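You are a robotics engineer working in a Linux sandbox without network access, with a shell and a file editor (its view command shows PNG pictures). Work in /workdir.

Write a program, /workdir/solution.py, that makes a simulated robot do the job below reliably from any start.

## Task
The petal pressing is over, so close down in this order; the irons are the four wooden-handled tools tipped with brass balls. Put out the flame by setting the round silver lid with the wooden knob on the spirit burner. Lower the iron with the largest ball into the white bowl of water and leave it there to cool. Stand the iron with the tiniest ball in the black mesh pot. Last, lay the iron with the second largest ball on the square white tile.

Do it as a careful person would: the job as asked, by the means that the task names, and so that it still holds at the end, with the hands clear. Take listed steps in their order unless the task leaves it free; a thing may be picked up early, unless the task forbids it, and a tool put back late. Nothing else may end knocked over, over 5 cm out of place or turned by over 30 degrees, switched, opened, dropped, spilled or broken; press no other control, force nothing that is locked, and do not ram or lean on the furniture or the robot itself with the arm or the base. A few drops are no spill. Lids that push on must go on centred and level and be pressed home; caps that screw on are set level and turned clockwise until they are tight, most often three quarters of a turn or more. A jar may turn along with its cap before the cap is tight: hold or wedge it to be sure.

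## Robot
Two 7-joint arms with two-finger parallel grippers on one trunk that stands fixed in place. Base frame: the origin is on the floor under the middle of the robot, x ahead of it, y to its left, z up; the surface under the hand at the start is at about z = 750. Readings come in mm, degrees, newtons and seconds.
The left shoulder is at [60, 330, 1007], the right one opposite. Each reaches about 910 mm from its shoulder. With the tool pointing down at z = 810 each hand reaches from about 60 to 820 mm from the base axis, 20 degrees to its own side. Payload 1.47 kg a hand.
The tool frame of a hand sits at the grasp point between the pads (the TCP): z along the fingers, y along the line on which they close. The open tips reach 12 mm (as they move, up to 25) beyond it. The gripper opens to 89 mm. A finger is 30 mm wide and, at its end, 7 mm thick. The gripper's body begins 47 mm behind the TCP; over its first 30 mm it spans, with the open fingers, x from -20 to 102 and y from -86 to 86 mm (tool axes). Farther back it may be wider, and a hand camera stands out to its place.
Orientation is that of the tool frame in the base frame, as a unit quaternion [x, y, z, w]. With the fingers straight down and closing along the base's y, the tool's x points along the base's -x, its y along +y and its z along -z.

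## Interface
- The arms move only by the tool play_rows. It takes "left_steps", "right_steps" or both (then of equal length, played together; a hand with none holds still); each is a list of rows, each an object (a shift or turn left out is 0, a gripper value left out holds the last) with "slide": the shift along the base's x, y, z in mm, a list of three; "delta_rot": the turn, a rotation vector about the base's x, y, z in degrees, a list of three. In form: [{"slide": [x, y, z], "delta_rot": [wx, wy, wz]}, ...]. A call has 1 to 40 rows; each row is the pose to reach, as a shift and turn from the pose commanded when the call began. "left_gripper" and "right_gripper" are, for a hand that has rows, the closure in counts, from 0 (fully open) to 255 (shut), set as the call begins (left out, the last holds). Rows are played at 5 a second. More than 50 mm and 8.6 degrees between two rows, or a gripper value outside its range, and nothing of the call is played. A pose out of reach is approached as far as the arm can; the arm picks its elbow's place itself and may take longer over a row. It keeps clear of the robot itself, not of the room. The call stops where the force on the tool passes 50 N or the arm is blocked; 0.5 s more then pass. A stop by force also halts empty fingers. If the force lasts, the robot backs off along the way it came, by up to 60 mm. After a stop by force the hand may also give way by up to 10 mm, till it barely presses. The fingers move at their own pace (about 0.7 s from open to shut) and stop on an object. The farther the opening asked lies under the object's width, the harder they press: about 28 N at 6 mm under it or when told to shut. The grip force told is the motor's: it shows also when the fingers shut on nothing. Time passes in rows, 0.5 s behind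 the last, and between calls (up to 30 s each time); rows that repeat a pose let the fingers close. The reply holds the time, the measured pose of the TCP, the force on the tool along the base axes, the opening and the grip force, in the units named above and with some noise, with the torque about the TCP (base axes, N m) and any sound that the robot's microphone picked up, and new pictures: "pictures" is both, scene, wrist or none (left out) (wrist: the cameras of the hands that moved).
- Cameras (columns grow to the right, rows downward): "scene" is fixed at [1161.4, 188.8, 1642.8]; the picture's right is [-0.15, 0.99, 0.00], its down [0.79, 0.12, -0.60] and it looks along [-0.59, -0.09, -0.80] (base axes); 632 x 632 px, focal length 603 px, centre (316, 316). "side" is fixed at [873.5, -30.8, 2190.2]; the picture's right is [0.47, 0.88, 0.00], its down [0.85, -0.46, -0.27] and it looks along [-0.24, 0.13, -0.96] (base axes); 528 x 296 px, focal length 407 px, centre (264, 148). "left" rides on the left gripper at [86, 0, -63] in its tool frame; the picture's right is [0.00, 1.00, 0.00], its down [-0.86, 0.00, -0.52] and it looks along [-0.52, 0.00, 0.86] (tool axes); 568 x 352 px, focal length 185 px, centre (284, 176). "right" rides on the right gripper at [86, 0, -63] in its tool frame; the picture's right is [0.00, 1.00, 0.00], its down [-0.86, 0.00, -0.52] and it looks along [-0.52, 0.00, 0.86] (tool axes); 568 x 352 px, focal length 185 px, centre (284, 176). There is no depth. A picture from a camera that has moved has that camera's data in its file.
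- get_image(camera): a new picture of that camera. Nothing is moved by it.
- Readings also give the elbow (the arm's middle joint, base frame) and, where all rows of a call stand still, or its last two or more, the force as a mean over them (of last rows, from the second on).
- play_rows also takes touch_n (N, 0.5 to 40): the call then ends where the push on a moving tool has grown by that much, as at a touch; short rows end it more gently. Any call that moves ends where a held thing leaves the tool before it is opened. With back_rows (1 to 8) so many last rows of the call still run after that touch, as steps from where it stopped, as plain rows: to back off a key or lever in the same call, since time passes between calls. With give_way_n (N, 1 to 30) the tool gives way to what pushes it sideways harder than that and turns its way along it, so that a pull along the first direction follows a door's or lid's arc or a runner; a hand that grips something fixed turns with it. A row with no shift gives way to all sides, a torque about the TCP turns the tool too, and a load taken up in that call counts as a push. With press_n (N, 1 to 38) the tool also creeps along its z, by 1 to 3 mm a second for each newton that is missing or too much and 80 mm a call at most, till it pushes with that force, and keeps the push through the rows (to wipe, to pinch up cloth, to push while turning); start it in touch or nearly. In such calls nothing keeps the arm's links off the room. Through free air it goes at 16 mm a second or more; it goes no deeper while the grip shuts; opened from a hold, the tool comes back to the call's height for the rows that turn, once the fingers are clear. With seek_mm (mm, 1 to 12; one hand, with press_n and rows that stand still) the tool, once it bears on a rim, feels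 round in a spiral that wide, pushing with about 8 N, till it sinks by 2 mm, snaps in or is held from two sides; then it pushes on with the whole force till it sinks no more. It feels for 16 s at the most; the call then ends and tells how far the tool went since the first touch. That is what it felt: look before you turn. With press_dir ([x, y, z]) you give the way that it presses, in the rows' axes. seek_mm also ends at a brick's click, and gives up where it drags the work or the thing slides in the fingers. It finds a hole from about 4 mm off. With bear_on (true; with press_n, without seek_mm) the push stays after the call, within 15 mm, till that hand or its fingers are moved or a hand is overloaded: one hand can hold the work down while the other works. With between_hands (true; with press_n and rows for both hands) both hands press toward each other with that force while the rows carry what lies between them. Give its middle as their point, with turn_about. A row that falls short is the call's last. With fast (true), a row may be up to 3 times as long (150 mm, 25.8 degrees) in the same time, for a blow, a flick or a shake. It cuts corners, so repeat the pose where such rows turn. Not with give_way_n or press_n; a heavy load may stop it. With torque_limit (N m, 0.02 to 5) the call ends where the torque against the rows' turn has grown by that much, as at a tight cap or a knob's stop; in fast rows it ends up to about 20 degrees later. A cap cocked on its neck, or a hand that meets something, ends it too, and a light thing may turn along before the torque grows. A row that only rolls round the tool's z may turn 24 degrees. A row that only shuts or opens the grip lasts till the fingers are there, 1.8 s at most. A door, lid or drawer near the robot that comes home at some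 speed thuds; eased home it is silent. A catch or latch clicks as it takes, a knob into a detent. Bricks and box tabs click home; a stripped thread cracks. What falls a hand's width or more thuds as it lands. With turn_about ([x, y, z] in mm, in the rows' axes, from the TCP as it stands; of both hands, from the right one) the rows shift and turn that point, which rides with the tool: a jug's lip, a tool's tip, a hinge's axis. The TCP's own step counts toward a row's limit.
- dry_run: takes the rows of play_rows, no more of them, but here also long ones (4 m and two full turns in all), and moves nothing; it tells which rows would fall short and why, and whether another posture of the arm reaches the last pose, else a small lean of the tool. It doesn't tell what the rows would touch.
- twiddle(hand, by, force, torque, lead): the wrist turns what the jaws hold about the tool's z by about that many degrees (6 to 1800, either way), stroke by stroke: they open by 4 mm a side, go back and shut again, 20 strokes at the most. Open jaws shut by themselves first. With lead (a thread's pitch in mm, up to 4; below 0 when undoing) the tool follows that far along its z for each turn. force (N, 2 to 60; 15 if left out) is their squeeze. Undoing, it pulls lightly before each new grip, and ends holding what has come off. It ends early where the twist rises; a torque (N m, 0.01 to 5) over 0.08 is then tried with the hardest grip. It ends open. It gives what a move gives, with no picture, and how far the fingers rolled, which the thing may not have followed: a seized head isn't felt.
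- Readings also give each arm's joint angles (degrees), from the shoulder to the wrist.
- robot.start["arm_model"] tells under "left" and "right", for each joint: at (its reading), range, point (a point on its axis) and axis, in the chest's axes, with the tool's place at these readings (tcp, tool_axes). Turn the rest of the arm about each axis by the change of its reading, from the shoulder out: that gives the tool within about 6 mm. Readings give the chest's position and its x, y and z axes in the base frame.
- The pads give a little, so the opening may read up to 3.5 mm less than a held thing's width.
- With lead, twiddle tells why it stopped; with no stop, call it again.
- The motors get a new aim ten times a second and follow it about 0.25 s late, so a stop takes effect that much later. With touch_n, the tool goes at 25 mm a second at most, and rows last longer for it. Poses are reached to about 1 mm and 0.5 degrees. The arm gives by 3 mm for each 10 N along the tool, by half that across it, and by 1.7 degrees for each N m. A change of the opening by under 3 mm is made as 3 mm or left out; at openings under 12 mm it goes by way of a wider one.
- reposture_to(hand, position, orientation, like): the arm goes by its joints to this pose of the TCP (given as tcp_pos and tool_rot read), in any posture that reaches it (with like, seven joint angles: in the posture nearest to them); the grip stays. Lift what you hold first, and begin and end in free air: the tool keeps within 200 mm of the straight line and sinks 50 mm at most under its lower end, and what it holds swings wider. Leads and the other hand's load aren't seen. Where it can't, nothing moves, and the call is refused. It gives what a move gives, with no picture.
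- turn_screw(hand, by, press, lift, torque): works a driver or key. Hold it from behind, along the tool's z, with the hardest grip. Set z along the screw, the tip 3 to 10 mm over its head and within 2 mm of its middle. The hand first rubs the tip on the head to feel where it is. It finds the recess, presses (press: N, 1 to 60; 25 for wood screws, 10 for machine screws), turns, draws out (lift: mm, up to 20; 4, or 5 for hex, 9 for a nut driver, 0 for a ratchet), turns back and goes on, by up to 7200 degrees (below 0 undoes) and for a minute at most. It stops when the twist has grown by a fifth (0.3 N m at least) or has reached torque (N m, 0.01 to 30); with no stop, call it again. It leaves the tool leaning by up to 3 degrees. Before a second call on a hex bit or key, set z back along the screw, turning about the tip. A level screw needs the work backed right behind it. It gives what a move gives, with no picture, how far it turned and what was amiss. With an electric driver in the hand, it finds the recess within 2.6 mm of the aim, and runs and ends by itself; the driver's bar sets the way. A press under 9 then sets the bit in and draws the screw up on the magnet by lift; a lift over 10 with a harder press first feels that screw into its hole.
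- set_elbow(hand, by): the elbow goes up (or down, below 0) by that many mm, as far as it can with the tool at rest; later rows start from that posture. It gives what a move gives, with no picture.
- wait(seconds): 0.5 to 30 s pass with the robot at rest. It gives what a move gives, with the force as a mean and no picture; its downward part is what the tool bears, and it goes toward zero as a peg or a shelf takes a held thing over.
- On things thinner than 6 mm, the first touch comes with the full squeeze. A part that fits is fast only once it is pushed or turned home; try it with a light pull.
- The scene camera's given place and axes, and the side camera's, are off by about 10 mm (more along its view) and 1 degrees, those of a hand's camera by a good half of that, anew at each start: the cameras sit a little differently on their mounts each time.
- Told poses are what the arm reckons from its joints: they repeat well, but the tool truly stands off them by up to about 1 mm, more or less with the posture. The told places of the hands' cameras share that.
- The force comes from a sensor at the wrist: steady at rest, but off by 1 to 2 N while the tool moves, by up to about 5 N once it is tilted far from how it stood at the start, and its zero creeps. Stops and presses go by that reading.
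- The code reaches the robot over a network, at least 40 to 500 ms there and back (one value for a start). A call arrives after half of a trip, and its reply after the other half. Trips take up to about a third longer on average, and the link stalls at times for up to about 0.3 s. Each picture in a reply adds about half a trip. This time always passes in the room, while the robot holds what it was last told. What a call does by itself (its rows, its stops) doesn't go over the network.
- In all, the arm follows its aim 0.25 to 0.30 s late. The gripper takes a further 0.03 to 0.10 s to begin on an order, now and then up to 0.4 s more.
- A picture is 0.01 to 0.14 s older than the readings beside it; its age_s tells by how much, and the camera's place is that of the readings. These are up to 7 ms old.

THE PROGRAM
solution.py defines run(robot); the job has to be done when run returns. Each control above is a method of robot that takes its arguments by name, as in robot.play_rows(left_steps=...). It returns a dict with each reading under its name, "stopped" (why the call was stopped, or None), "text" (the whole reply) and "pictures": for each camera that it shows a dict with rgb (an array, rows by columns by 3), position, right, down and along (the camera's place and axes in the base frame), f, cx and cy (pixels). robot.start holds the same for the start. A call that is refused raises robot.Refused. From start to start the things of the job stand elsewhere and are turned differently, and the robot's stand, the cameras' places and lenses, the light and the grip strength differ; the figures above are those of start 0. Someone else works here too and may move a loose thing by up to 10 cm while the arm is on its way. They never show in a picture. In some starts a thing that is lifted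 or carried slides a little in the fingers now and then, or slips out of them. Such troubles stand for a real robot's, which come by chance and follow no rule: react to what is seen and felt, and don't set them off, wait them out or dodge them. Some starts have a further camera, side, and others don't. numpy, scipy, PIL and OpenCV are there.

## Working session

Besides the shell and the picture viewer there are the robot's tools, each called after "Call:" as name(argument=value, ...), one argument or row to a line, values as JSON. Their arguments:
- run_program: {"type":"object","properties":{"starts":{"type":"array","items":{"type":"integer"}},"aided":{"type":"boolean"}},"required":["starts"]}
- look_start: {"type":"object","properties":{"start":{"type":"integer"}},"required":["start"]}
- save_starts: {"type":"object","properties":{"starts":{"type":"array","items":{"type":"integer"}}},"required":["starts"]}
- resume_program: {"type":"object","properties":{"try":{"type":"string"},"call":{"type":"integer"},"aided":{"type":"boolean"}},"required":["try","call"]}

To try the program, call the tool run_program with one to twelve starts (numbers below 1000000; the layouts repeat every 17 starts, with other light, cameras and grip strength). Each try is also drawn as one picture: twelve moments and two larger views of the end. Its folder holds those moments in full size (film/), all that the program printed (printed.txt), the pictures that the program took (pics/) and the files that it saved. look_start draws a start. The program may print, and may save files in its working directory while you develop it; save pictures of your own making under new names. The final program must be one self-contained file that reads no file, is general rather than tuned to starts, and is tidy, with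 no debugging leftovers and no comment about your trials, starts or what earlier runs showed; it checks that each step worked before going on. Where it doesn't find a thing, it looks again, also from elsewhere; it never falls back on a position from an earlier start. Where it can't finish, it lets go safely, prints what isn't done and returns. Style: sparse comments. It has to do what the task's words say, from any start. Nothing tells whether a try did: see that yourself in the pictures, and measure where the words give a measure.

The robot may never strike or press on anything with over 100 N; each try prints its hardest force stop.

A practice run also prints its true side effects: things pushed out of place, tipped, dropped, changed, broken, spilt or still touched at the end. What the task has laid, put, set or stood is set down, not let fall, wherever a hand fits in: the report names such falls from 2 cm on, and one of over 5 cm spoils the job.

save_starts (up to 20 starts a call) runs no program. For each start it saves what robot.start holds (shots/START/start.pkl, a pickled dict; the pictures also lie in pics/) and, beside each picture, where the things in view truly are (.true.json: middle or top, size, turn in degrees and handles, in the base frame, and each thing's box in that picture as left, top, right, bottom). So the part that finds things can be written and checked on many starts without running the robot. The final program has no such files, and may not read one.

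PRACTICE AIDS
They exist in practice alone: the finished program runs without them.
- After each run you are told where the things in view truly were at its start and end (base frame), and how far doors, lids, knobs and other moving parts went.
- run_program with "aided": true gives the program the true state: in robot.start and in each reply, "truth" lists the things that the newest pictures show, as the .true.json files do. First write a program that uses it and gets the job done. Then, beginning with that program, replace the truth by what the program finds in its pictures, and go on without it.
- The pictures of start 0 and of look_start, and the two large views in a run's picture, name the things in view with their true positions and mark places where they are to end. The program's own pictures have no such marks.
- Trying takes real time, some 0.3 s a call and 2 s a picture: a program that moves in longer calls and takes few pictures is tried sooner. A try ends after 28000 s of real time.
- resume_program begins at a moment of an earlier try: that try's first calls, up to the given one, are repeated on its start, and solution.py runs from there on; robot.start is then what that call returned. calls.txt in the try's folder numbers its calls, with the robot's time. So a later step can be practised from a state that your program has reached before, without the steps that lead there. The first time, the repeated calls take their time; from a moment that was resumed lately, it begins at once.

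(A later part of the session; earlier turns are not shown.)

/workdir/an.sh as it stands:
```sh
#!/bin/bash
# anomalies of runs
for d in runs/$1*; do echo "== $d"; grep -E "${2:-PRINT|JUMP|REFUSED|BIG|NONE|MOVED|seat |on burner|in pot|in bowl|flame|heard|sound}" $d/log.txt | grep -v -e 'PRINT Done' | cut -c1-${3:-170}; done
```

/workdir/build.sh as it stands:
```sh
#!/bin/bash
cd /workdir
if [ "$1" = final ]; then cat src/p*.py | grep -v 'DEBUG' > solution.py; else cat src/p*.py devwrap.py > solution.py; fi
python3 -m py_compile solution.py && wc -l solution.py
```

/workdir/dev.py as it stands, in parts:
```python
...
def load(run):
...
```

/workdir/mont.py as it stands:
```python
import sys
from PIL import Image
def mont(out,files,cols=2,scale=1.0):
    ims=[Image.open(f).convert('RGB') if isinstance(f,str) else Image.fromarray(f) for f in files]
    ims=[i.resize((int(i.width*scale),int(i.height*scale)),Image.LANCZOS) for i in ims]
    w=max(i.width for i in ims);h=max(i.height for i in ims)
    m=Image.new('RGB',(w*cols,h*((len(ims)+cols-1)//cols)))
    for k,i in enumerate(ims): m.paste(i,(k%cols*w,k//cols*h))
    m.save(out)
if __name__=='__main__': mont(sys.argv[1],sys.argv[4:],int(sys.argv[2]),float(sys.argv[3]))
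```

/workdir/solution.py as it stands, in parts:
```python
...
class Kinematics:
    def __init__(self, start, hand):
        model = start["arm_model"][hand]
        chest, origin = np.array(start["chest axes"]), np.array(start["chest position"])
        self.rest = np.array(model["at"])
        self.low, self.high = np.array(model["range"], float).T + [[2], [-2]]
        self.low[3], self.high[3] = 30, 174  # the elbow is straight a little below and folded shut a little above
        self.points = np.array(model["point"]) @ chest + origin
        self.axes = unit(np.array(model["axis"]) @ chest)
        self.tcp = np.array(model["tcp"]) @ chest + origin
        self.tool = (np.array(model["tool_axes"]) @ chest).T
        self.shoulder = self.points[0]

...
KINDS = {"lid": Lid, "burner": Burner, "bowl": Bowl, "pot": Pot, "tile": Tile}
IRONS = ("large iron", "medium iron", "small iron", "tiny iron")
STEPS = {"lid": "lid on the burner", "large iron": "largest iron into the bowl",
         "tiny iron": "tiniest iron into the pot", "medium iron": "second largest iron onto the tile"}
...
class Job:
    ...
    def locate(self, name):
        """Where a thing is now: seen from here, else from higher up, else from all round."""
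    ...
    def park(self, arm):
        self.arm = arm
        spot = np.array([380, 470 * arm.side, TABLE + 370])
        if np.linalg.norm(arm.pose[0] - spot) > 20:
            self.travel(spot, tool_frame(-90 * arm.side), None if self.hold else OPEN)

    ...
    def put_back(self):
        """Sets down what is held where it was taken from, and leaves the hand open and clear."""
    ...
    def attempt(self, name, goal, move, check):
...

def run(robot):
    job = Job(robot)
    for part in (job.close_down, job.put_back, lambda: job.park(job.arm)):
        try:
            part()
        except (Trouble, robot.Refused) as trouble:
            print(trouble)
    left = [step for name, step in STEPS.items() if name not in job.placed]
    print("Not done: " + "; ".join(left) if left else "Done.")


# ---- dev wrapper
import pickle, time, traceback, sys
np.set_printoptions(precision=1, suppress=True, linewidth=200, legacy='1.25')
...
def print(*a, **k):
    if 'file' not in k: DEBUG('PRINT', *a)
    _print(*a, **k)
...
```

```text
truly, at the start (base frame, mm): snuffer lid middle [386.0, 14.0, 769.0], turned 87.0 degrees; spirit burner middle [431.0, -210.0, 776.0], turned 107.0 degrees; large ball iron middle [321.0, -104.0, 770.0], turned 125.0 degrees; water bowl middle [533.0, -39.0, 778.0], turned 87.0 degrees; tiny ball iron middle [319.0, 200.0, 763.0], turned 86.0 degrees; pen pot middle [898.0, 87.0, 799.0], turned 74.0 degrees; medium ball iron middle [372.0, 188.0, 764.0], turned 88.0 degrees; ceramic tile top [519.0, 162.0, 758.0], turned 87.0 degrees; dial middle [421.0, 343.0, 798.0], turned to 0.0 degrees (shut 0.0, open 355.0); silk petal middle [506.0, -261.0, 757.0], its own corners [[525.0, -276.0, 758.0], [530.0, -251.0, 757.0], [490.0, -242.0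, 757.0], [488.0, -289.0, 760.0]], 100% lying open; glass board middle [397.0, -332.0, 753.0], turned 87.0 degrees; silk petal middle [506.0, -293.0, 756.0], its own corners [[524.0, -310.0, 756.0], [527.0, -276.0, 756.0], [495.0, -274.0, 757.0], [479.0, -307.0, 757.0]], 100% lying open; small ball iron middle [572.0, -221.0, 763.0], turned 92.0 degrees; kitchen timer middle [421.0, 343.0, 767.0], turned 87.0 degrees; silk petal middle [531.0, -305.0, 759.0], its own corners [[546.0, -325.0, 757.0], [553.0, -288.0, 757.0], [508.0, -292.0, 761.0], [515.0, -322.0, 757.0]], 100% lying open; silk petal middle [533.0, -309.0, 756.0], its own corners [[549.0, -330.0, 756.0], [554.0, -288.0, 756.0], [513.0, -288.0, 757.0], [511.0, -325.0, 756.0]], 100% lying open
truly, at the end (base frame, mm): snuffer lid middle [431.0, -211.0, 801.0], turned 88.0 degrees; spirit burner middle [432.0, -209.0, 776.0], turned 107.0 degrees; large ball iron middle [461.0, -56.0, 821.0], turned -166.0 degrees; water bowl middle [532.0, -39.0, 778.0], turned 87.0 degrees; tiny ball iron middle [907.0, 107.0, 843.0], turned 72.0 degrees; pen pot middle [898.0, 87.0, 799.0], turned 74.0 degrees; medium ball iron middle [520.0, 161.0, 772.0], turned 132.0 degrees; ceramic tile top [519.0, 162.0, 758.0], turned 87.0 degrees; silk petal middle [350.0, -425.0, 798.0], its own corners [[371.0, -446.0, 797.0], [373.0, -403.0, 799.0], [339.0, -388.0, 801.0], [330.0, -453.0, 797.0]], 100% lying open; dial middle [421.0, 343.0, 798.0], turned to 0.0 degrees (shut 0.0, open 355.0); pressing cushion middle [337.0, -397.0, 775.0]; kitchen timer middle [421.0, 343.0, 767.0], turned 87.0 degrees; silk petal middle [460.0, -387.0, 757.0], its own corners [[477.0, -407.0, 758.0], [474.0, -366.0, 758.0], [443.0,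 -364.0, 758.0], [438.0, -414.0, 756.0]], 100% lying open; silk petal middle [485.0, -384.0, 757.0], its own corners [[500.0, -406.0, 757.0], [504.0, -368.0, 757.0], [460.0, -359.0, 756.0], [468.0, -400.0, 756.0]], 100% lying open; cupped petal middle [357.0, -616.0, 762.0], its own corners [[381.0, -634.0, 765.0], [377.0, -587.0, 764.0], [334.0, -604.0, 762.0], [333.0, -625.0, 772.0]], 96% lying open; silk petal middle [488.0, -372.0, 758.0], its own corners [[503.0, -394.0, 758.0], [503.0, -351.0, 759.0], [458.0, -361.0, 757.0], [469.0, -393.0, 757.0]], 100% lying open
truly, parts that move: dial turns from 0 (shut) to 355 (open) degrees: 0 at the start, 0 to 0 on the way, 0 at the end; lighter trigger slides from 0 (shut) to 8 (open) mm: -0 at the start, -0 to -0 on the way, -0 at the end
tiniest iron into the pot: the tiny iron slipped out of the fingers
Done.

start 400104: the program ran to its end; ended at 219 s after 192 calls; force stops 0; side effects: none; picture: runs/017_start400104/film.png
truly, at the start (base frame, mm): snuffer lid middle [364.0, 9.0, 769.0], turned 87.0 degrees; spirit burner middle [411.0, -215.0, 776.0], turned 107.0 degrees; large ball iron middle [300.0, -109.0, 770.0], turned 125.0 degrees; water bowl middle [512.0, -44.0, 778.0], turned 87.0 degrees; tiny ball iron middle [297.0, 194.0, 763.0], turned 86.0 degrees; pen pot middle [775.0, 64.0, 799.0], turned -54.0 degrees; medium ball iron middle [349.0, 182.0, 764.0], turned 88.0 degrees; ceramic tile top [497.0, 157.0, 758.0], turned 87.0 degrees; silk petal middle [486.0, -266.0, 757.0], its own corners [[505.0, -281.0, 758.0], [510.0, -256.0, 757.0], [470.0, -247.0, 757.0], [468.0, -294.0, 760.0]], 100% lying open; silk petal middle [486.0, -298.0, 756.0], its own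 corners [[504.0, -315.0, 756.0], [507.0, -281.0, 756.0], [475.0, -280.0, 757.0], [459.0, -312.0, 757.0]], 100% lying open; small ball iron middle [552.0, -226.0, 763.0], turned 92.0 degrees; silk petal middle [511.0, -309.0, 759.0], its own corners [[526.0, -330.0, 757.0], [533.0, -293.0, 757.0], [488.0, -297.0, 761.0], [495.0, -327.0, 757.0]], 100% lying open; silk petal middle [513.0, -314.0, 756.0], its own corners [[529.0, -335.0, 756.0], [534.0, -293.0, 756.0], [492.0, -293.0, 757.0], [491.0, -330.0, 756.0]], 100% lying open; glass board middle [377.0, -338.0, 753.0], turned 87.0 degrees; dial middle [399.0, 337.0, 798.0], turned to 0.0 degrees (shut 0.0, open 355.0); silk petal middle [468.0, -377.0, 758.0], its own corners [[483.0, -399.0, 758.0], [484.0, -356.0, 759.0], [438.0, -366.0, 757.0], [449.0, -398.0, 757.0]], 100% lying open
truly, at the end (base frame, mm): snuffer lid middle [410.0, -215.0, 801.0], turned 88.0 degrees; spirit burner middle [411.0, -215.0, 776.0], turned 107.0 degrees; large ball iron middle [440.0, -60.0, 822.0], turned -166.0 degrees; water bowl middle [512.0, -44.0, 778.0], turned 87.0 degrees; tiny ball iron middle [784.0, 77.0, 834.0], turned 67.0 degrees; pen pot middle [775.0, 64.0, 799.0], turned -54.0 degrees; medium ball iron middle [498.0, 156.0, 772.0], turned 132.0 degrees; ceramic tile top [497.0, 157.0, 758.0], turned 87.0 degrees; silk petal middle [331.0, -430.0, 798.0], its own corners [[352.0, -451.0, 797.0], [354.0, -408.0, 799.0], [319.0, -394.0, 801.0], [311.0, -459.0, 797.0]], 100% lying open; dial middle [399.0, 337.0, 798.0], turned to 0.0 degrees (shut 0.0, open 355.0); pressing cushion middle [317.0, -402.0, 775.0]; silk petal middle [440.0, -392.0, 757.0], its own corners [[457.0, -413.0, 758.0], [454.0, -371.0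, 758.0], [423.0, -369.0, 758.0], [419.0, -420.0, 756.0]], 100% lying open; kitchen timer middle [399.0, 337.0, 767.0], turned 87.0 degrees; silk petal middle [465.0, -389.0, 757.0], its own corners [[480.0, -411.0, 757.0], [484.0, -373.0, 757.0], [440.0, -364.0, 756.0], [448.0, -406.0, 756.0]], 100% lying open; silk petal middle [468.0, -377.0, 758.0], its own corners [[483.0, -399.0, 758.0], [484.0, -356.0, 759.0], [438.0, -366.0, 757.0], [449.0, -398.0, 757.0]], 100% lying open; glass board middle [377.0, -338.0, 753.0], turned 87.0 degrees
truly, parts that move: dial turns from 0 (shut) to 355 (open) degrees: 0 at the start, 0 to 0 on the way, 0 at the end; lighter trigger slides from 0 (shut) to 8 (open) mm: -0 at the start, -0 to -0 on the way, -0 at the end
Done.

start 400105: the program ran to its end; ended at 224 s after 193 calls; force stops 0; side effects: none; picture: runs/017_start400105/film.png
truly, at the start (base frame, mm): snuffer lid middle [409.0, -58.0, 769.0], turned 88.0 degrees; spirit burner middle [457.0, -281.0, 776.0], turned 108.0 degrees; large ball iron middle [345.0, -176.0, 770.0], turned 125.0 degrees; water bowl middle [557.0, -109.0, 778.0], turned 88.0 degrees; tiny ball iron middle [340.0, 127.0, 763.0], turned 87.0 degrees; pen pot middle [878.0, -39.0, 799.0], turned -166.0 degrees; medium ball iron middle [393.0, 116.0, 764.0], turned 88.0 degrees; ceramic tile top [540.0, 92.0, 758.0], turned 88.0 degrees; dial middle [441.0, 271.0, 798.0], turned to 0.0 degrees (shut 0.0, open 355.0); ceramic tile middle [540.0, 92.0, 754.0], turned 88.0 degrees; kitchen timer middle [441.0, 271.0, 767.0], turned 88.0 degrees
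truly, at the end (base frame, mm): snuffer lid middle [456.0, -280.0, 801.0], turned 89.0 degrees; spirit burner middle [457.0, -281.0, 776.0], turned 108.0 degrees; large ball iron middle [485.0, -127.0, 821.0], turned -166.0 degrees; water bowl middle [557.0, -109.0, 778.0], turned 88.0 degrees; tiny ball iron middle [883.0, -17.0, 843.0], turned 76.0 degrees; pen pot middle [878.0, -39.0, 799.0], turned -166.0 degrees; medium ball iron middle [542.0, 90.0, 772.0], turned 132.0 degrees; ceramic tile top [540.0, 92.0, 758.0], turned 88.0 degrees; silk petal middle [379.0, -497.0, 798.0], its own corners [[400.0, -517.0, 797.0], [401.0, -474.0, 799.0], [366.0, -460.0, 801.0], [359.0, -525.0, 797.0]], 100% lying open; pressing cushion middle [365.0, -469.0, 775.0]; glass board middle [424.0, -404.0, 753.0], turned 88.0 degrees; silk petal middle [488.0, -458.0, 757.0], its own corners [[505.0, -478.0, 758.0], [501.0, -436.0, 758.0], [471.0, -435.0, 758.0], [466.0, -485.0, 756.0]], 100% lying open; dial middle [441.0, 271.0, 798.0], turned to 0.0 degrees (shut 0.0, open 355.0); silk petal middle [512.0, -455.0, 757.0], its own corners [[527.0, -477.0, 757.0], [531.0, -438.0, 757.0], [488.0, -430.0, 756.0], [496.0, -471.0, 756.0]], 100% lying open; silk petal middle [515.0, -442.0, 758.0], its own corners [[531.0, -464.0, 758.0], [531.0, -421.0, 759.0], [485.0, -432.0, 757.0], [497.0, -463.0, 757.0]], 100% lying open; silk petal middle [538.0, -449.0, 756.0], its own corners [[552.0, -473.0, 757.0], [557.0, -431.0, 757.0], [506.0, -433.0, 756.0], [520.0, -469.0, 756.0]], 100% lying open
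truly, parts that move: dial turns from 0 (shut) to 355 (open) degrees: 0 at the start, 0 to 0 on the way, 0 at the end; lighter trigger slides from 0 (shut) to 8 (open) mm: -0 at the start, -0 to -0 on the way, -0 at the end
Done.

start 400106: the program ran to its end; ended at 219 s after 189 calls; force stops 0; side effects: none; picture: runs/017_start400106/film.png
truly, at the start (base frame, mm): snuffer lid middle [336.0, 49.0, 769.0], turned 88.0 degrees; spirit burner middle [384.0, -174.0, 776.0], turned 108.0 degrees; large ball iron middle [272.0, -69.0, 770.0], turned 125.0 degrees; water bowl middle [469.0, -2.0, 778.0], turned 1.0 degrees; tiny ball iron middle [266.0, 234.0, 763.0], turned 87.0 degrees; pen pot middle [818.0, -170.0, 799.0], turned -166.0 degrees; medium ball iron middle [319.0, 223.0, 764.0], turned 89.0 degrees; ceramic tile top [467.0, 199.0, 758.0], turned 88.0 degrees; silk petal middle [460.0, -225.0, 757.0], its own corners [[479.0, -239.0, 758.0], [484.0, -214.0, 757.0], [443.0, -205.0, 757.0], [442.0, -252.0, 760.0]], 100% lying open; silk petal middle [460.0, -256.0, 756.0], its own corners [[478.0, -273.0, 756.0], [481.0, -239.0, 756.0], [449.0, -238.0, 757.0], [434.0, -271.0, 757.0]], 100% lying open; silk petal middle [485.0, -267.0, 759.0], its own corners [[501.0, -288.0, 757.0], [507.0, -250.0, 757.0], [462.0, -256.0, 761.0], [469.0, -285.0, 757.0]], 100% lying open; small ball iron middle [525.0, -184.0, 763.0], turned 93.0 degrees; silk petal middle [487.0, -272.0, 756.0], its own corners [[503.0, -293.0, 756.0], [508.0, -251.0, 756.0], [467.0, -251.0, 757.0], [466.0, -288.0, 756.0]], 100% lying open; glass board middle [352.0, -297.0, 753.0], turned 88.0 degrees; silk petal middle [443.0, -335.0, 758.0], its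 own corners [[458.0, -357.0, 758.0], [458.0, -314.0, 759.0], [413.0, -325.0, 757.0], [425.0, -357.0, 757.0]], 100% lying open; silk petal middle [440.0, -348.0, 757.0], its own corners [[455.0, -370.0, 757.0], [459.0, -331.0, 757.0], [415.0, -323.0, 756.0], [424.0, -364.0, 756.0]], 100% lying open
truly, at the end (base frame, mm): snuffer lid middle [385.0, -174.0, 801.0], turned 88.0 degrees; spirit burner middle [385.0, -174.0, 776.0], turned 108.0 degrees; large ball iron middle [405.0, -39.0, 821.0], turned -150.0 degrees; water bowl middle [469.0, -2.0, 778.0], turned 1.0 degrees; tiny ball iron middle [804.0, -164.0, 834.0], turned 141.0 degrees; pen pot middle [818.0, -170.0, 799.0], turned -166.0 degrees; medium ball iron middle [469.0, 198.0, 772.0], turned 133.0 degrees; ceramic tile top [467.0, 199.0, 758.0], turned 88.0 degrees; dial middle [367.0, 378.0, 798.0], turned to 0.0 degrees (shut 0.0, open 355.0); silk petal middle [306.0, -390.0, 798.0], its own corners [[327.0, -411.0, 797.0], [329.0, -368.0, 799.0], [294.0, -354.0, 801.0], [286.0, -418.0, 797.0]], 100% lying open; kitchen timer middle [367.0, 378.0, 767.0], turned 88.0 degrees; pressing cushion middle [292.0, -362.0, 775.0]; cupped petal middle [315.0, -581.0, 762.0], its own corners [[340.0, -599.0, 765.0], [335.0, -552.0, 764.0], [293.0, -569.0, 762.0], [291.0, -590.0, 772.0]], 96% lying open; sponge middle [469.0, 364.0, 766.0]; silk petal middle [415.0, -351.0, 757.0], its own corners [[432.0, -371.0, 758.0], [429.0, -329.0, 758.0], [398.0, -328.0, 758.0], [394.0, -378.0, 756.0]], 100% lying open; cupped petal middle [336.0, -587.0, 757.0], its own corners [[351.0, -606.0, 762.0], [350.0, -554.0, 766.0], [318.0, -571.0, 756.0], [313.0, -607.0, 759.0]], 100% lying open
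truly, parts that move: dial turns from 0 (shut) to 355 (open) degrees: 0 at the start, 0 to 0 on the way, 0 at the end; lighter trigger slides from 0 (shut) to 8 (open) mm: -0 at the start, -0 to -0 on the way, -0 at the end
Done.

start 400107: the program ran to its end; ended at 209 s after 187 calls; force stops 0; side effects: none; picture: runs/017_start400107/film.png
truly, at the start (base frame, mm): snuffer lid middle [377.0, 25.0, 769.0], turned 85.0 degrees; spirit burner middle [415.0, -200.0, 776.0], turned 105.0 degrees; large ball iron middle [308.0, -90.0, 770.0], turned 123.0 degrees; water bowl middle [494.0, -10.0, 778.0], turned -85.0 degrees; tiny ball iron middle [316.0, 213.0, 763.0], turned 84.0 degrees; pen pot middle [754.0, -8.0, 799.0], turned 129.0 degrees; medium ball iron middle [369.0, 200.0, 764.0], turned 86.0 degrees; ceramic tile top [515.0, 169.0, 758.0], turned 85.0 degrees; dial middle [424.0, 352.0, 798.0], turned to 0.0 degrees (shut 0.0, open 355.0); ceramic tile middle [515.0, 169.0, 754.0], turned 85.0 degrees; kitchen timer middle [424.0, 352.0, 767.0], turned 85.0 degrees; silk petal middle [488.0, -254.0, 757.0], its own corners [[507.0, -270.0, 758.0], [513.0, -244.0, 757.0], [473.0, -234.0, 757.0], [469.0, -281.0, 760.0]], 100% lying open; glass board middle [377.0, -321.0, 753.0], turned 85.0 degrees; silk petal middle [487.0, -285.0, 756.0], its own corners [[504.0, -303.0, 756.0], [509.0, -269.0, 756.0], [477.0, -267.0, 757.0], [460.0, -299.0, 757.0]], 100% lying open; sponge middle [524.0, 334.0, 766.0]; silk petal middle [327.0, -412.0, 798.0], its own corners [[347.0, -434.0, 797.0], [350.0, -391.0, 799.0], [316.0, -375.0, 801.0], [306.0, -439.0, 797.0]], 100% lying open
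truly, at the end (base frame, mm): snuffer lid middle [415.0, -198.0, 801.0], turned 81.0 degrees; spirit burner middle [416.0, -200.0, 776.0], turned 105.0 degrees; large ball iron middle [431.0, -46.0, 821.0], turned -150.0 degrees; water bowl middle [494.0, -10.0, 778.0], turned -85.0 degrees; tiny ball iron middle [759.0, 13.0, 843.0], turned 76.0 degrees; pen pot middle [754.0, -8.0, 799.0], turned 129.0 degrees; medium ball iron middle [512.0, 170.0, 772.0], turned 40.0 degrees; ceramic tile top [515.0, 169.0, 758.0], turned 85.0 degrees; silk petal middle [327.0, -412.0, 798.0], its own corners [[347.0, -434.0, 797.0], [350.0, -391.0, 799.0], [316.0, -375.0, 801.0], [306.0, -439.0, 797.0]], 100% lying open; dial middle [424.0, 352.0, 798.0], turned to 0.0 degrees (shut 0.0, open 355.0); pressing cushion middle [314.0, -384.0, 775.0]; kitchen timer middle [424.0, 352.0, 767.0], turned 85.0 degrees; silk petal middle [438.0, -378.0, 757.0], its own corners [[454.0, -399.0, 758.0], [452.0, -357.0, 758.0], [422.0, -354.0, 758.0], [415.0, -405.0, 756.0]], 100% lying open; silk petal middle [462.0, -376.0, 757.0], its own corners [[477.0, -399.0, 757.0], [482.0, -360.0, 757.0], [439.0, -350.0, 756.0], [445.0, -392.0, 756.0]], 100% lying open; cupped petal middle [327.0, -603.0, 762.0], its own corners [[351.0, -622.0, 765.0], [348.0, -575.0, 764.0], [305.0, -590.0, 762.0], [302.0, -611.0, 772.0]], 96% lying open; silk petal middle [466.0, -364.0, 758.0], its own corners [[480.0, -386.0, 758.0], [482.0, -343.0, 759.0], [436.0, -352.0, 757.0], [447.0, -384.0, 757.0]], 100% lying open
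truly, parts that move: dial turns from 0 (shut) to 355 (open) degrees: 0 at the start, 0 to 0 on the way, 0 at the end; lighter trigger slides from 0 (shut) to 8 (open) mm: -0 at the start, -0 to -0 on the way, -0 at the end
Done.

start 400108: the program ran to its end; ended at 215 s after 187 calls; force stops 0; side effects: none; picture: runs/017_start400108/film.png
truly, at the start (base frame, mm): snuffer lid middle [313.0, 79.0, 769.0], turned 90.0 degrees; spirit burner middle [369.0, -142.0, 776.0], turned 110.0 degrees; large ball iron middle [254.0, -41.0, 770.0], turned 127.0 degrees; water bowl middle [462.0, 34.0, 778.0], turned 90.0 degrees; tiny ball iron middle [237.0, 261.0, 763.0], turned 89.0 degrees; pen pot middle [758.0, -10.0, 799.0], turned 25.0 degrees; medium ball iron middle [290.0, 252.0, 764.0], turned 91.0 degrees; ceramic tile top [438.0, 234.0, 758.0], turned 90.0 degrees; dial middle [332.0, 409.0, 798.0], turned to 0.0 degrees (shut 0.0, open 355.0); ceramic tile middle [438.0, 234.0, 754.0], turned 90.0 degrees; silk petal middle [447.0, -190.0, 757.0], its own corners [[467.0, -204.0, 758.0], [470.0, -178.0, 757.0], [430.0, -171.0, 757.0], [430.0, -218.0, 760.0]], 100% lying open; kitchen timer middle [332.0, 409.0, 767.0], turned 90.0 degrees; sponge middle [434.0, 399.0, 766.0]; small ball iron middle [511.0, -147.0, 763.0], turned 95.0 degrees; silk petal middle [449.0, -221.0, 756.0], its own corners [[467.0, -237.0, 756.0], [469.0, -203.0, 756.0], [437.0, -204.0, 757.0], [422.0, -237.0, 757.0]], 100% lying open; silk petal middle [474.0, -232.0, 759.0], its own corners [[490.0, -251.0, 757.0], [495.0, -214.0, 757.0], [450.0, -221.0, 761.0], [458.0, -250.0, 757.0]], 100% lying open
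truly, at the end (base frame, mm): snuffer lid middle [369.0, -142.0, 801.0], turned 95.0 degrees; spirit burner middle [370.0, -142.0, 776.0], turned 110.0 degrees; large ball iron middle [400.0, -4.0, 822.0], turned -149.0 degrees; water bowl middle [462.0, 34.0, 778.0], turned 90.0 degrees; tiny ball iron middle [771.0, 0.0, 835.0], turned 53.0 degrees; pen pot middle [758.0, -9.0, 799.0], turned 25.0 degrees; medium ball iron middle [440.0, 232.0, 772.0], turned 136.0 degrees; ceramic tile top [438.0, 234.0, 758.0], turned 90.0 degrees; dial middle [332.0, 409.0, 798.0], turned to 0.0 degrees (shut 0.0, open 355.0); silk petal middle [299.0, -361.0, 798.0], its own corners [[321.0, -381.0, 797.0], [321.0, -338.0, 799.0], [286.0, -325.0, 801.0], [281.0, -390.0, 797.0]], 100% lying open; kitchen timer middle [332.0, 409.0, 767.0], turned 90.0 degrees; sponge middle [434.0, 399.0, 766.0]; cupped petal middle [315.0, -552.0, 762.0], its own corners [[341.0, -568.0, 765.0], [334.0, -521.0, 764.0], [292.0, -540.0, 762.0], [292.0, -561.0, 772.0]], 96% lying open; cupped petal middle [337.0, -557.0, 757.0], its own corners [[352.0, -575.0, 762.0], [349.0, -523.0, 766.0], [317.0, -541.0, 756.0], [314.0, -578.0, 759.0]], 100% lying open; cupped petal middle [333.0, -565.0, 757.0], its own corners [[347.0, -585.0, 766.0], [357.0, -532.0, 768.0], [316.0, -548.0, 754.0], [313.0, -580.0, 761.0]], 100% lying open; silk tab middle [446.0, -535.0, 753.0], its own corners [[452.0, -541.0, 752.0], [456.0, -531.0, 753.0], [440.0, -528.0, 753.0], [437.0, -538.0, 752.0]], 100% lying open
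truly, parts that move: dial turns from 0 (shut) to 355 (open) degrees: 0 at the start, 0 to 0 on the way, 0 at the end; lighter trigger slides from 0 (shut) to 8 (open) mm: -0 at the start, -0 to -0 on the way, -0 at the end
Done.

start 400109: the program ran to its end; ended at 228 s after 194 calls; force stops 0; side effects: none; picture: runs/017_start400109/film.png
truly, at the start (base frame, mm): snuffer lid middle [328.0, -70.0, 769.0], turned 88.0 degrees; spirit burner middle [376.0, -293.0, 776.0], turned 108.0 degrees; large ball iron middle [264.0, -188.0, 770.0], turned 125.0 degrees; water bowl middle [476.0, -122.0, 778.0], turned 88.0 degrees; tiny ball iron middle [259.0, 115.0, 763.0], turned 87.0 degrees; pen pot middle [808.0, -147.0, 799.0], turned 81.0 degrees; medium ball iron middle [312.0, 104.0, 764.0], turned 88.0 degrees; ceramic tile top [459.0, 79.0, 758.0], turned 88.0 degrees; silk petal middle [451.0, -344.0, 757.0], its own corners [[470.0, -359.0, 758.0], [475.0, -334.0, 757.0], [435.0, -325.0, 757.0], [434.0, -372.0, 760.0]], 100% lying open; small ball iron middle [517.0, -303.0, 763.0], turned 93.0 degrees; silk petal middle [452.0, -376.0, 756.0], its own corners [[469.0, -392.0, 756.0], [472.0, -359.0, 756.0], [440.0, -357.0, 757.0], [425.0, -390.0, 757.0]], 100% lying open; silk petal middle [476.0, -387.0, 759.0], its own corners [[492.0, -407.0, 757.0], [498.0, -370.0, 757.0], [453.0, -375.0, 761.0], [460.0, -405.0, 757.0]], 100% lying open; silk petal middle [478.0, -391.0, 756.0], its own corners [[495.0, -413.0, 756.0], [499.0, -370.0, 756.0], [458.0, -371.0, 757.0], [457.0, -408.0, 756.0]], 100% lying open; glass board middle [343.0, -416.0, 753.0], turned 88.0 degrees; silk petal middle [434.0, -455.0, 758.0],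 its own corners [[449.0, -477.0, 758.0], [449.0, -433.0, 759.0], [404.0, -444.0, 757.0], [416.0, -476.0, 757.0]], 100% lying open; silk petal middle [431.0, -467.0, 757.0], its own corners [[446.0, -489.0, 757.0], [450.0, -450.0, 757.0], [406.0, -442.0, 756.0], [415.0, -484.0, 756.0]], 100% lying open
truly, at the end (base frame, mm): snuffer lid middle [376.0, -293.0, 801.0], turned 93.0 degrees; spirit burner middle [376.0, -293.0, 776.0], turned 108.0 degrees; large ball iron middle [404.0, -140.0, 822.0], turned -166.0 degrees; water bowl middle [475.0, -122.0, 778.0], turned 88.0 degrees; tiny ball iron middle [819.0, -133.0, 834.0], turned 56.0 degrees; pen pot middle [809.0, -145.0, 799.0], turned 81.0 degrees; medium ball iron middle [460.0, 78.0, 772.0], turned 133.0 degrees; ceramic tile top [459.0, 79.0, 758.0], turned 88.0 degrees; silk petal middle [297.0, -509.0, 798.0], its own corners [[318.0, -530.0, 797.0], [320.0, -487.0, 799.0], [285.0, -473.0, 801.0], [277.0, -538.0, 797.0]], 100% lying open; pressing cushion middle [283.0, -481.0, 775.0]; silk petal middle [406.0, -471.0, 757.0], its own corners [[423.0, -491.0, 758.0], [420.0, -449.0, 758.0], [389.0, -447.0, 758.0], [385.0, -498.0, 756.0]], 100% lying open; silk petal middle [434.0, -455.0, 758.0], its own corners [[449.0, -477.0, 758.0], [449.0, -433.0, 759.0], [404.0, -444.0, 757.0], [416.0, -476.0, 757.0]], 100% lying open; silk petal middle [431.0, -467.0, 757.0], its own corners [[446.0, -489.0, 757.0], [450.0, -450.0, 757.0], [406.0, -442.0, 756.0], [415.0, -484.0, 756.0]], 100% lying open; silk petal middle [457.0, -461.0, 756.0], its own corners [[470.0, -485.0, 757.0], [475.0, -443.0, 757.0], [425.0, -445.0, 756.0], [438.0, -482.0, 756.0]], 100% lying open; glass board middle [343.0, -416.0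, 753.0], turned 88.0 degrees; silk petal middle [476.0, -387.0, 759.0], its own corners [[492.0, -407.0, 757.0], [498.0, -370.0, 757.0], [453.0, -375.0, 761.0], [460.0, -405.0, 757.0]], 100% lying open
truly, parts that move: dial turns from 0 (shut) to 355 (open) degrees: 0 at the start, 0 to 0 on the way, 0 at the end; lighter trigger slides from 0 (shut) to 8 (open) mm: -0 at the start, -0 to -0 on the way, -0 at the end
Done.

start 400110: the program ran to its end; ended at 280 s after 183 calls; force stops 0; side effects: none; picture: runs/017_start400110/film.png
truly, at the start (base frame, mm): snuffer lid middle [372.0, -19.0, 769.0], turned 93.0 degrees; spirit burner middle [440.0, -237.0, 776.0], turned 113.0 degrees; large ball iron middle [319.0, -143.0, 770.0], turned 130.0 degrees; water bowl middle [524.0, -57.0, 778.0], turned 93.0 degrees; tiny ball iron middle [288.0, 159.0, 763.0], turned 92.0 degrees; pen pot middle [850.0, -21.0, 799.0], turned 129.0 degrees; medium ball iron middle [341.0, 153.0, 764.0], turned 93.0 degrees; ceramic tile top [490.0, 141.0, 758.0], turned 93.0 degrees; dial middle [376.0, 311.0, 798.0], turned to 0.0 degrees (shut 0.0, open 355.0); kitchen timer middle [376.0, 311.0, 767.0], turned 93.0 degrees; ceramic tile middle [490.0, 141.0, 754.0], turned 93.0 degrees; sponge middle [478.0, 306.0, 766.0]; silk petal middle [519.0, -281.0, 757.0], its own corners [[540.0, -294.0, 758.0], [542.0, -269.0, 757.0], [501.0, -264.0, 757.0], [504.0, -310.0, 760.0]], 100% lying open; glass board middle [417.0, -362.0, 753.0], turned 93.0 degrees; silk petal middle [522.0, -313.0, 756.0], its own corners [[541.0, -328.0, 756.0], [542.0, -294.0, 756.0], [510.0, -296.0, 757.0], [497.0, -330.0, 757.0]], 100% lying open; small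 ball iron middle [581.0, -235.0, 763.0], turned 98.0 degrees
truly, at the end (base frame, mm): snuffer lid middle [439.0, -237.0, 801.0], turned 93.0 degrees; spirit burner middle [440.0, -237.0, 776.0], turned 113.0 degrees; large ball iron middle [461.0, -97.0, 822.0], turned -149.0 degrees; water bowl middle [524.0, -58.0, 778.0], turned 93.0 degrees; tiny ball iron middle [843.0, 0.0, 843.0], turned 109.0 degrees; pen pot middle [850.0, -21.0, 799.0], turned 129.0 degrees; medium ball iron middle [491.0, 141.0, 772.0], turned 138.0 degrees; ceramic tile top [490.0, 141.0, 758.0], turned 93.0 degrees; silk petal middle [380.0, -459.0, 798.0], its own corners [[403.0, -478.0, 797.0], [401.0, -435.0, 799.0], [365.0, -424.0, 801.0], [363.0, -489.0, 797.0]], 100% lying open; pressing cushion middle [364.0, -433.0, 775.0]; dial middle [376.0, 311.0, 798.0], turned to 0.0 degrees (shut 0.0, open 355.0); silk petal middle [486.0, -411.0, 757.0], its own corners [[504.0, -430.0, 758.0], [497.0, -388.0, 758.0], [466.0, -389.0, 758.0], [466.0, -440.0, 756.0]], 100% lying open; glass board middle [417.0, -362.0, 753.0], turned 93.0 degrees; kitchen timer middle [376.0, 311.0, 767.0], turned 93.0 degrees; silk petal middle [510.0, -406.0, 757.0], its own corners [[527.0, -426.0, 757.0], [527.0, -387.0, 757.0], [483.0, -383.0, 756.0], [495.0, -423.0, 756.0]], 100% lying open; silk petal middle [512.0, -393.0, 758.0], its own corners [[529.0, -414.0, 758.0], [525.0, -370.0, 759.0], [481.0, -385.0, 757.0], [495.0, -416.0, 757.0]], 100% lying open
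truly, parts that move: dial turns from 0 (shut) to 355 (open) degrees: 0 at the start, 0 to 0 on the way, 0 at the end; lighter trigger slides from 0 (shut) to 8 (open) mm: -0 at the start, -0 to -0 on the way, -0 at the end
Done.

start 400111: the program ran to its end; ended at 215 s after 189 calls; force stops 0; side effects: none; picture: runs/017_start400111/film.png
truly, at the start (base frame, mm): snuffer lid middle [347.0, 61.0, 769.0], turned 89.0 degrees; spirit burner middle [401.0, -160.0, 776.0], turned 109.0 degrees; large ball iron middle [286.0, -58.0, 770.0], turned 127.0 degrees; water bowl middle [496.0, 14.0, 778.0], turned 89.0 degrees; tiny ball iron middle [273.0, 245.0, 763.0], turned 88.0 degrees; pen pot middle [902.0, 40.0, 799.0], turned -173.0 degrees; medium ball iron middle [327.0, 235.0, 764.0], turned 90.0 degrees; ceramic tile top [475.0, 214.0, 758.0], turned 89.0 degrees; dial middle [371.0, 391.0, 798.0], turned to 0.0 degrees (shut 0.0, open 355.0); ceramic tile middle [475.0, 214.0, 754.0], turned 89.0 degrees; kitchen timer middle [371.0, 391.0, 767.0], turned 89.0 degrees; silk petal middle [477.0, -209.0, 757.0], its own corners [[497.0, -224.0, 758.0], [501.0, -198.0, 757.0], [460.0, -191.0, 757.0], [460.0, -238.0, 760.0]], 100% lying open; silk petal middle [479.0, -241.0, 756.0], its own corners [[497.0, -257.0, 756.0], [499.0, -223.0, 756.0], [467.0, -223.0, 757.0], [452.0, -256.0, 757.0]], 100% lying open; small ball iron middle [542.0, -167.0, 763.0], turned 94.0 degrees; sponge middle [472.0, 379.0, 766.0]; glass board middle [371.0, -284.0, 753.0], turned 89.0 degrees
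truly, at the end (base frame, mm): snuffer lid middle [401.0, -161.0, 801.0], turned 92.0 degrees; spirit burner middle [400.0, -160.0, 776.0], turned 109.0 degrees; large ball iron middle [433.0, -25.0, 822.0], turned -149.0 degrees; water bowl middle [496.0, 14.0, 778.0], turned 89.0 degrees; tiny ball iron middle [896.0, 61.0, 843.0], turned 104.0 degrees; pen pot middle [902.0, 40.0, 799.0], turned -173.0 degrees; medium ball iron middle [477.0, 212.0, 772.0], turned 134.0 degrees; ceramic tile top [475.0, 214.0, 758.0], turned 89.0 degrees; dial middle [371.0, 391.0, 798.0], turned to 0.0 degrees (shut 0.0, open 355.0); silk petal middle [328.0, -378.0, 798.0], its own corners [[349.0, -398.0, 797.0], [350.0, -355.0, 799.0], [314.0, -342.0, 801.0], [308.0, -407.0, 797.0]], 100% lying open; kitchen timer middle [371.0, 391.0, 767.0], turned 89.0 degrees; pressing cushion middle [313.0, -351.0, 775.0]; cupped petal middle [341.0, -569.0, 762.0], its own corners [[366.0, -586.0, 765.0], [360.0, -539.0, 764.0], [318.0, -558.0, 762.0], [317.0, -579.0, 772.0]], 96% lying open; sponge middle [472.0, 379.0, 766.0]; cupped petal middle [362.0, -575.0, 757.0], its own corners [[377.0, -593.0, 762.0], [375.0, -541.0, 766.0], [343.0, -559.0, 756.0], [339.0, -595.0, 759.0]], 100% lying open; cupped petal middle [358.0, -583.0, 757.0], its own corners [[373.0, -603.0, 766.0], [382.0, -550.0, 768.0], [341.0, -566.0, 754.0], [338.0, -598.0, 761.0]], 100% lying open
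truly, parts that move: dial turns from 0 (shut) to 355 (open) degrees: 0 at the start, 0 to 0 on the way, 0 at the end; lighter trigger slides from 0 (shut) to 8 (open) mm: -0 at the start, -0 to -0 on the way, -0 at the end
Done.
```

```bash
cd /workdir && ./an.sh 017 'at grasp True|NONE|JUMP [^t]|JUMP tiny.*763|REFUSED' 130 | head -70
```

```text
== runs/017_start400100
122.5 JUMP large ball iron [474. -20. 830.] [466. -23. 822.] -165.0 -165.0 31
142.3 JUMP tiny ball iron [321. 233. 763.] [320. 282. 763.] 87.0 87.0 113
143.2 JUMP tiny ball iron [320. 282. 763.] [320. 289. 763.] 87.0 88.0 127
184.4 spot medium iron [60, 61, 62] NONE 
184.4 spot tile [60, 61, 62] NONE 
== runs/017_start400101
144.0 JUMP large ball iron [ 439. -119.  830.] [ 431. -122.  822.] -165.0 -165.0 32
== runs/017_start400102
131.8 JUMP large ball iron [488.   6. 830.] [480.   6. 822.] -165.0 -167.0 31
== runs/017_start400103
149.4 JUMP large ball iron [469. -56. 829.] [461. -56. 821.] -165.0 -166.0 31
== runs/017_start400104
51.4 JUMP snuffer lid [364.   9. 769.] [308.  31. 769.] 87.0 85.0 0
113.6 JUMP large ball iron [448. -60. 830.] [440. -60. 822.] -165.0 -166.0 32
== runs/017_start400105
113.5 JUMP large ball iron [ 495. -126.  831.] [ 485. -127.  821.] -165.0 -166.0 31
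134.6 JUMP tiny ball iron [340. 127. 763.] [343. 177. 763.] 87.0 87.0 10
185.0 spot medium iron [60, 61, 62] NONE 
== runs/017_start400106
50.5 JUMP snuffer lid [336.  49. 769.] [328. -27. 769.] 88.0 88.0 0
113.1 JUMP large ball iron [411. -34. 829.] [405. -39. 821.] -150.0 -150.0 31
166.7 spot medium iron [60, 61, 62] NONE 
166.7 spot tile [60, 61, 62] NONE 
== runs/017_start400107
112.6 JUMP large ball iron [438. -42. 830.] [431. -46. 821.] -151.0 -150.0 31
164.0 spot bowl [58, 59, 60] NONE 
168.7 JUMP medium ball iron [369. 200. 764.] [364. 206. 765.] 86.0 83.0 43
171.1 JUMP medium ball iron [364. 206. 765.] [353. 239. 765.] 83.0 65.0 31
== runs/017_start400108
112.2 JUMP large ball iron [406.   1. 830.] [400.  -4. 822.] -150.0 -149.0 31
164.7 spot small iron [62, 63, 64] NONE 
== runs/017_start400109
52.1 JUMP snuffer lid [328. -70. 769.] [272. -50. 769.] 88.0 88.0 0
54.7 JUMP snuffer lid [272. -50. 769.] [250. -41. 769.] 88.0 88.0 0
122.8 JUMP large ball iron [ 413. -139.  830.] [ 404. -140.  822.] -165.0 -166.0 31
== runs/017_start400110
149.3 JUMP large ball iron [468. -91. 831.] [461. -97. 822.] -150.0 -149.0 32
== runs/017_start400111
53.0 JUMP snuffer lid [347.  61. 769.] [296.  81. 769.] 89.0 92.0 0
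113.6 JUMP large ball iron [440. -20. 831.] [433. -25. 822.] -150.0 -149.0 32
163.3 spot medium iron [60, 61, 62] NONE 
```

```bash
cd /workdir && ./build.sh final && python3 - <<'E'
from dev import *
D=pickle.load(open('runs/016_start678907/shots.pkl','rb')); S=D['shots']
up=max(i for i,s in enumerate(S) if 'refresh' in s['tag'])
T={k:x.tolist() for k,x in S[up]['things'].items()}; Rr={k:float(S[13]['things'][k][5]) for k in IRONS}
C={k:(m.tolist(),g.tolist()) for k,(m,g) in D['cams'].items()}
import json
st=json.loads(json.dumps({k:D['start'][k] for k in ('arm_model','chest axes','chest position')},default=lambda a:np.asarray(a).tolist()))
open('solution.py','a').write(f'''

def run(robot):
    for k, v in {st!r}.items(): robot.start.setdefault(k, v)
    job = Job(robot)
    job.things = {{k: (Iron if k in IRONS else KINDS[k])(x) for k, x in {T!r}.items()}}
    job.radii = {Rr!r}
    for k, (m, g) in {C!r}.items(): job.cameras[k].mount, job.cameras[k].gains = np.array(m), np.float32(g)
    job.placed = list(STEPS)[:3]
    print('was', job.things['medium iron'].x.round(1), 'now', job.locate('medium iron').x.round(1))
    job.attempt("medium iron", "tile", job.lay_on_tile, job.is_on_tile)
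    job.put_back(); job.park(job.arm); print(job.placed)
''')
E
```

```text
1548 solution.py
```

Call:
resume_program(
  try="015_start678907",
  call=146,
)

```text
start 678907: the program ran to its end; ended at 248 s after 47 calls; force stops 0; side effects: none; picture: runs/018_start678907/film.png
truly, at the start (base frame, mm): snuffer lid middle [377.0, 25.0, 769.0], turned 85.0 degrees; spirit burner middle [415.0, -200.0, 776.0], turned 105.0 degrees; large ball iron middle [308.0, -90.0, 770.0], turned 123.0 degrees; water bowl middle [494.0, -10.0, 778.0], turned -85.0 degrees; tiny ball iron middle [316.0, 213.0, 763.0], turned 84.0 degrees; pen pot middle [754.0, -8.0, 799.0], turned 129.0 degrees; medium ball iron middle [369.0, 200.0, 764.0], turned 86.0 degrees; ceramic tile top [515.0, 169.0, 758.0], turned 85.0 degrees; dial middle [424.0, 352.0, 798.0], turned to 0.0 degrees (shut 0.0, open 355.0); kitchen timer middle [424.0, 352.0, 767.0], turned 85.0 degrees; sponge middle [524.0, 334.0, 766.0]; ceramic tile middle [515.0, 169.0, 754.0], turned 85.0 degrees; lighter trigger middle [642.0, 120.0, 760.0], slid to -0.0 (shut 0.0, open 8.0); long lighter middle [649.0, 104.0, 760.0], turned 85.0 degrees; silk petal middle [488.0, -254.0, 757.0], its own corners [[507.0, -270.0, 758.0], [513.0, -244.0, 757.0], [473.0, -234.0, 757.0], [469.0, -281.0, 760.0]], 100% lying open
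truly, at the end (base frame, mm): snuffer lid middle [415.0, -199.0, 801.0], turned 84.0 degrees; spirit burner middle [416.0, -200.0, 776.0], turned 105.0 degrees; large ball iron middle [430.0, -44.0, 822.0], turned -151.0 degrees; water bowl middle [494.0, -10.0, 778.0], turned -85.0 degrees; tiny ball iron middle [771.0, -7.0, 834.0], turned 14.0 degrees; pen pot middle [755.0, -8.0, 799.0], turned 129.0 degrees; medium ball iron middle [515.0, 168.0, 772.0], turned 40.0 degrees; ceramic tile top [515.0, 169.0, 758.0], turned 85.0 degrees; silk petal middle [327.0, -412.0, 798.0], its own corners [[347.0, -434.0, 797.0], [350.0, -391.0, 799.0], [316.0, -375.0, 801.0], [306.0, -439.0, 797.0]], 100% lying open; dial middle [424.0, 353.0, 798.0], turned to 0.0 degrees (shut 0.0, open 355.0); pressing cushion middle [314.0, -384.0, 775.0]; kitchen timer middle [424.0, 353.0, 767.0], turned 83.0 degrees; silk petal middle [438.0, -378.0, 757.0], its own corners [[454.0, -399.0, 758.0], [452.0, -357.0, 758.0], [422.0, -354.0, 758.0], [415.0, -405.0, 756.0]], 100% lying open; silk petal middle [462.0, -376.0, 757.0], its own corners [[477.0, -399.0, 757.0], [482.0, -360.0, 757.0], [439.0, -350.0, 756.0], [445.0, -392.0, 756.0]], 100% lying open; cupped petal middle [327.0, -603.0, 762.0], its own corners [[351.0, -622.0, 765.0], [348.0, -575.0, 764.0], [305.0, -590.0, 762.0], [302.0, -611.0, 772.0]], 96% lying open; silk petal middle [466.0, -364.0, 758.0], its own corners [[480.0, -386.0, 758.0], [482.0, -343.0, 759.0], [436.0, -352.0, 757.0], [447.0, -384.0, 757.0]], 100% lying open
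truly, parts that move: dial turns from 0 (shut) to 355 (open) degrees: 0 at the start, 0 to 0 on the way, 0 at the end; lighter trigger slides from 0 (shut) to 8 (open) mm: -0 at the start, -0 to -0 on the way, -0 at the end
was [3.693e+02 2.032e+02 7.649e+02 2.659e+02 5.000e-01 1.230e+01] now [354.1 277.1 763.6 252.9  -5.   13.9]
['lid', 'large iron', 'tiny iron', 'medium iron']
```

```bash
cd /workdir && ./build.sh final && awk 'length>120{print FNR": "length}' solution.py; grep -c 'def run' solution.py; grep -n 'DEBUG\|pickle\|open(' solution.py; md5sum solution.py; cp solution.py final_v2.py
```

```text
1548 solution.py
1
ee0a05736549613fd56ba3e736638048  solution.py
```

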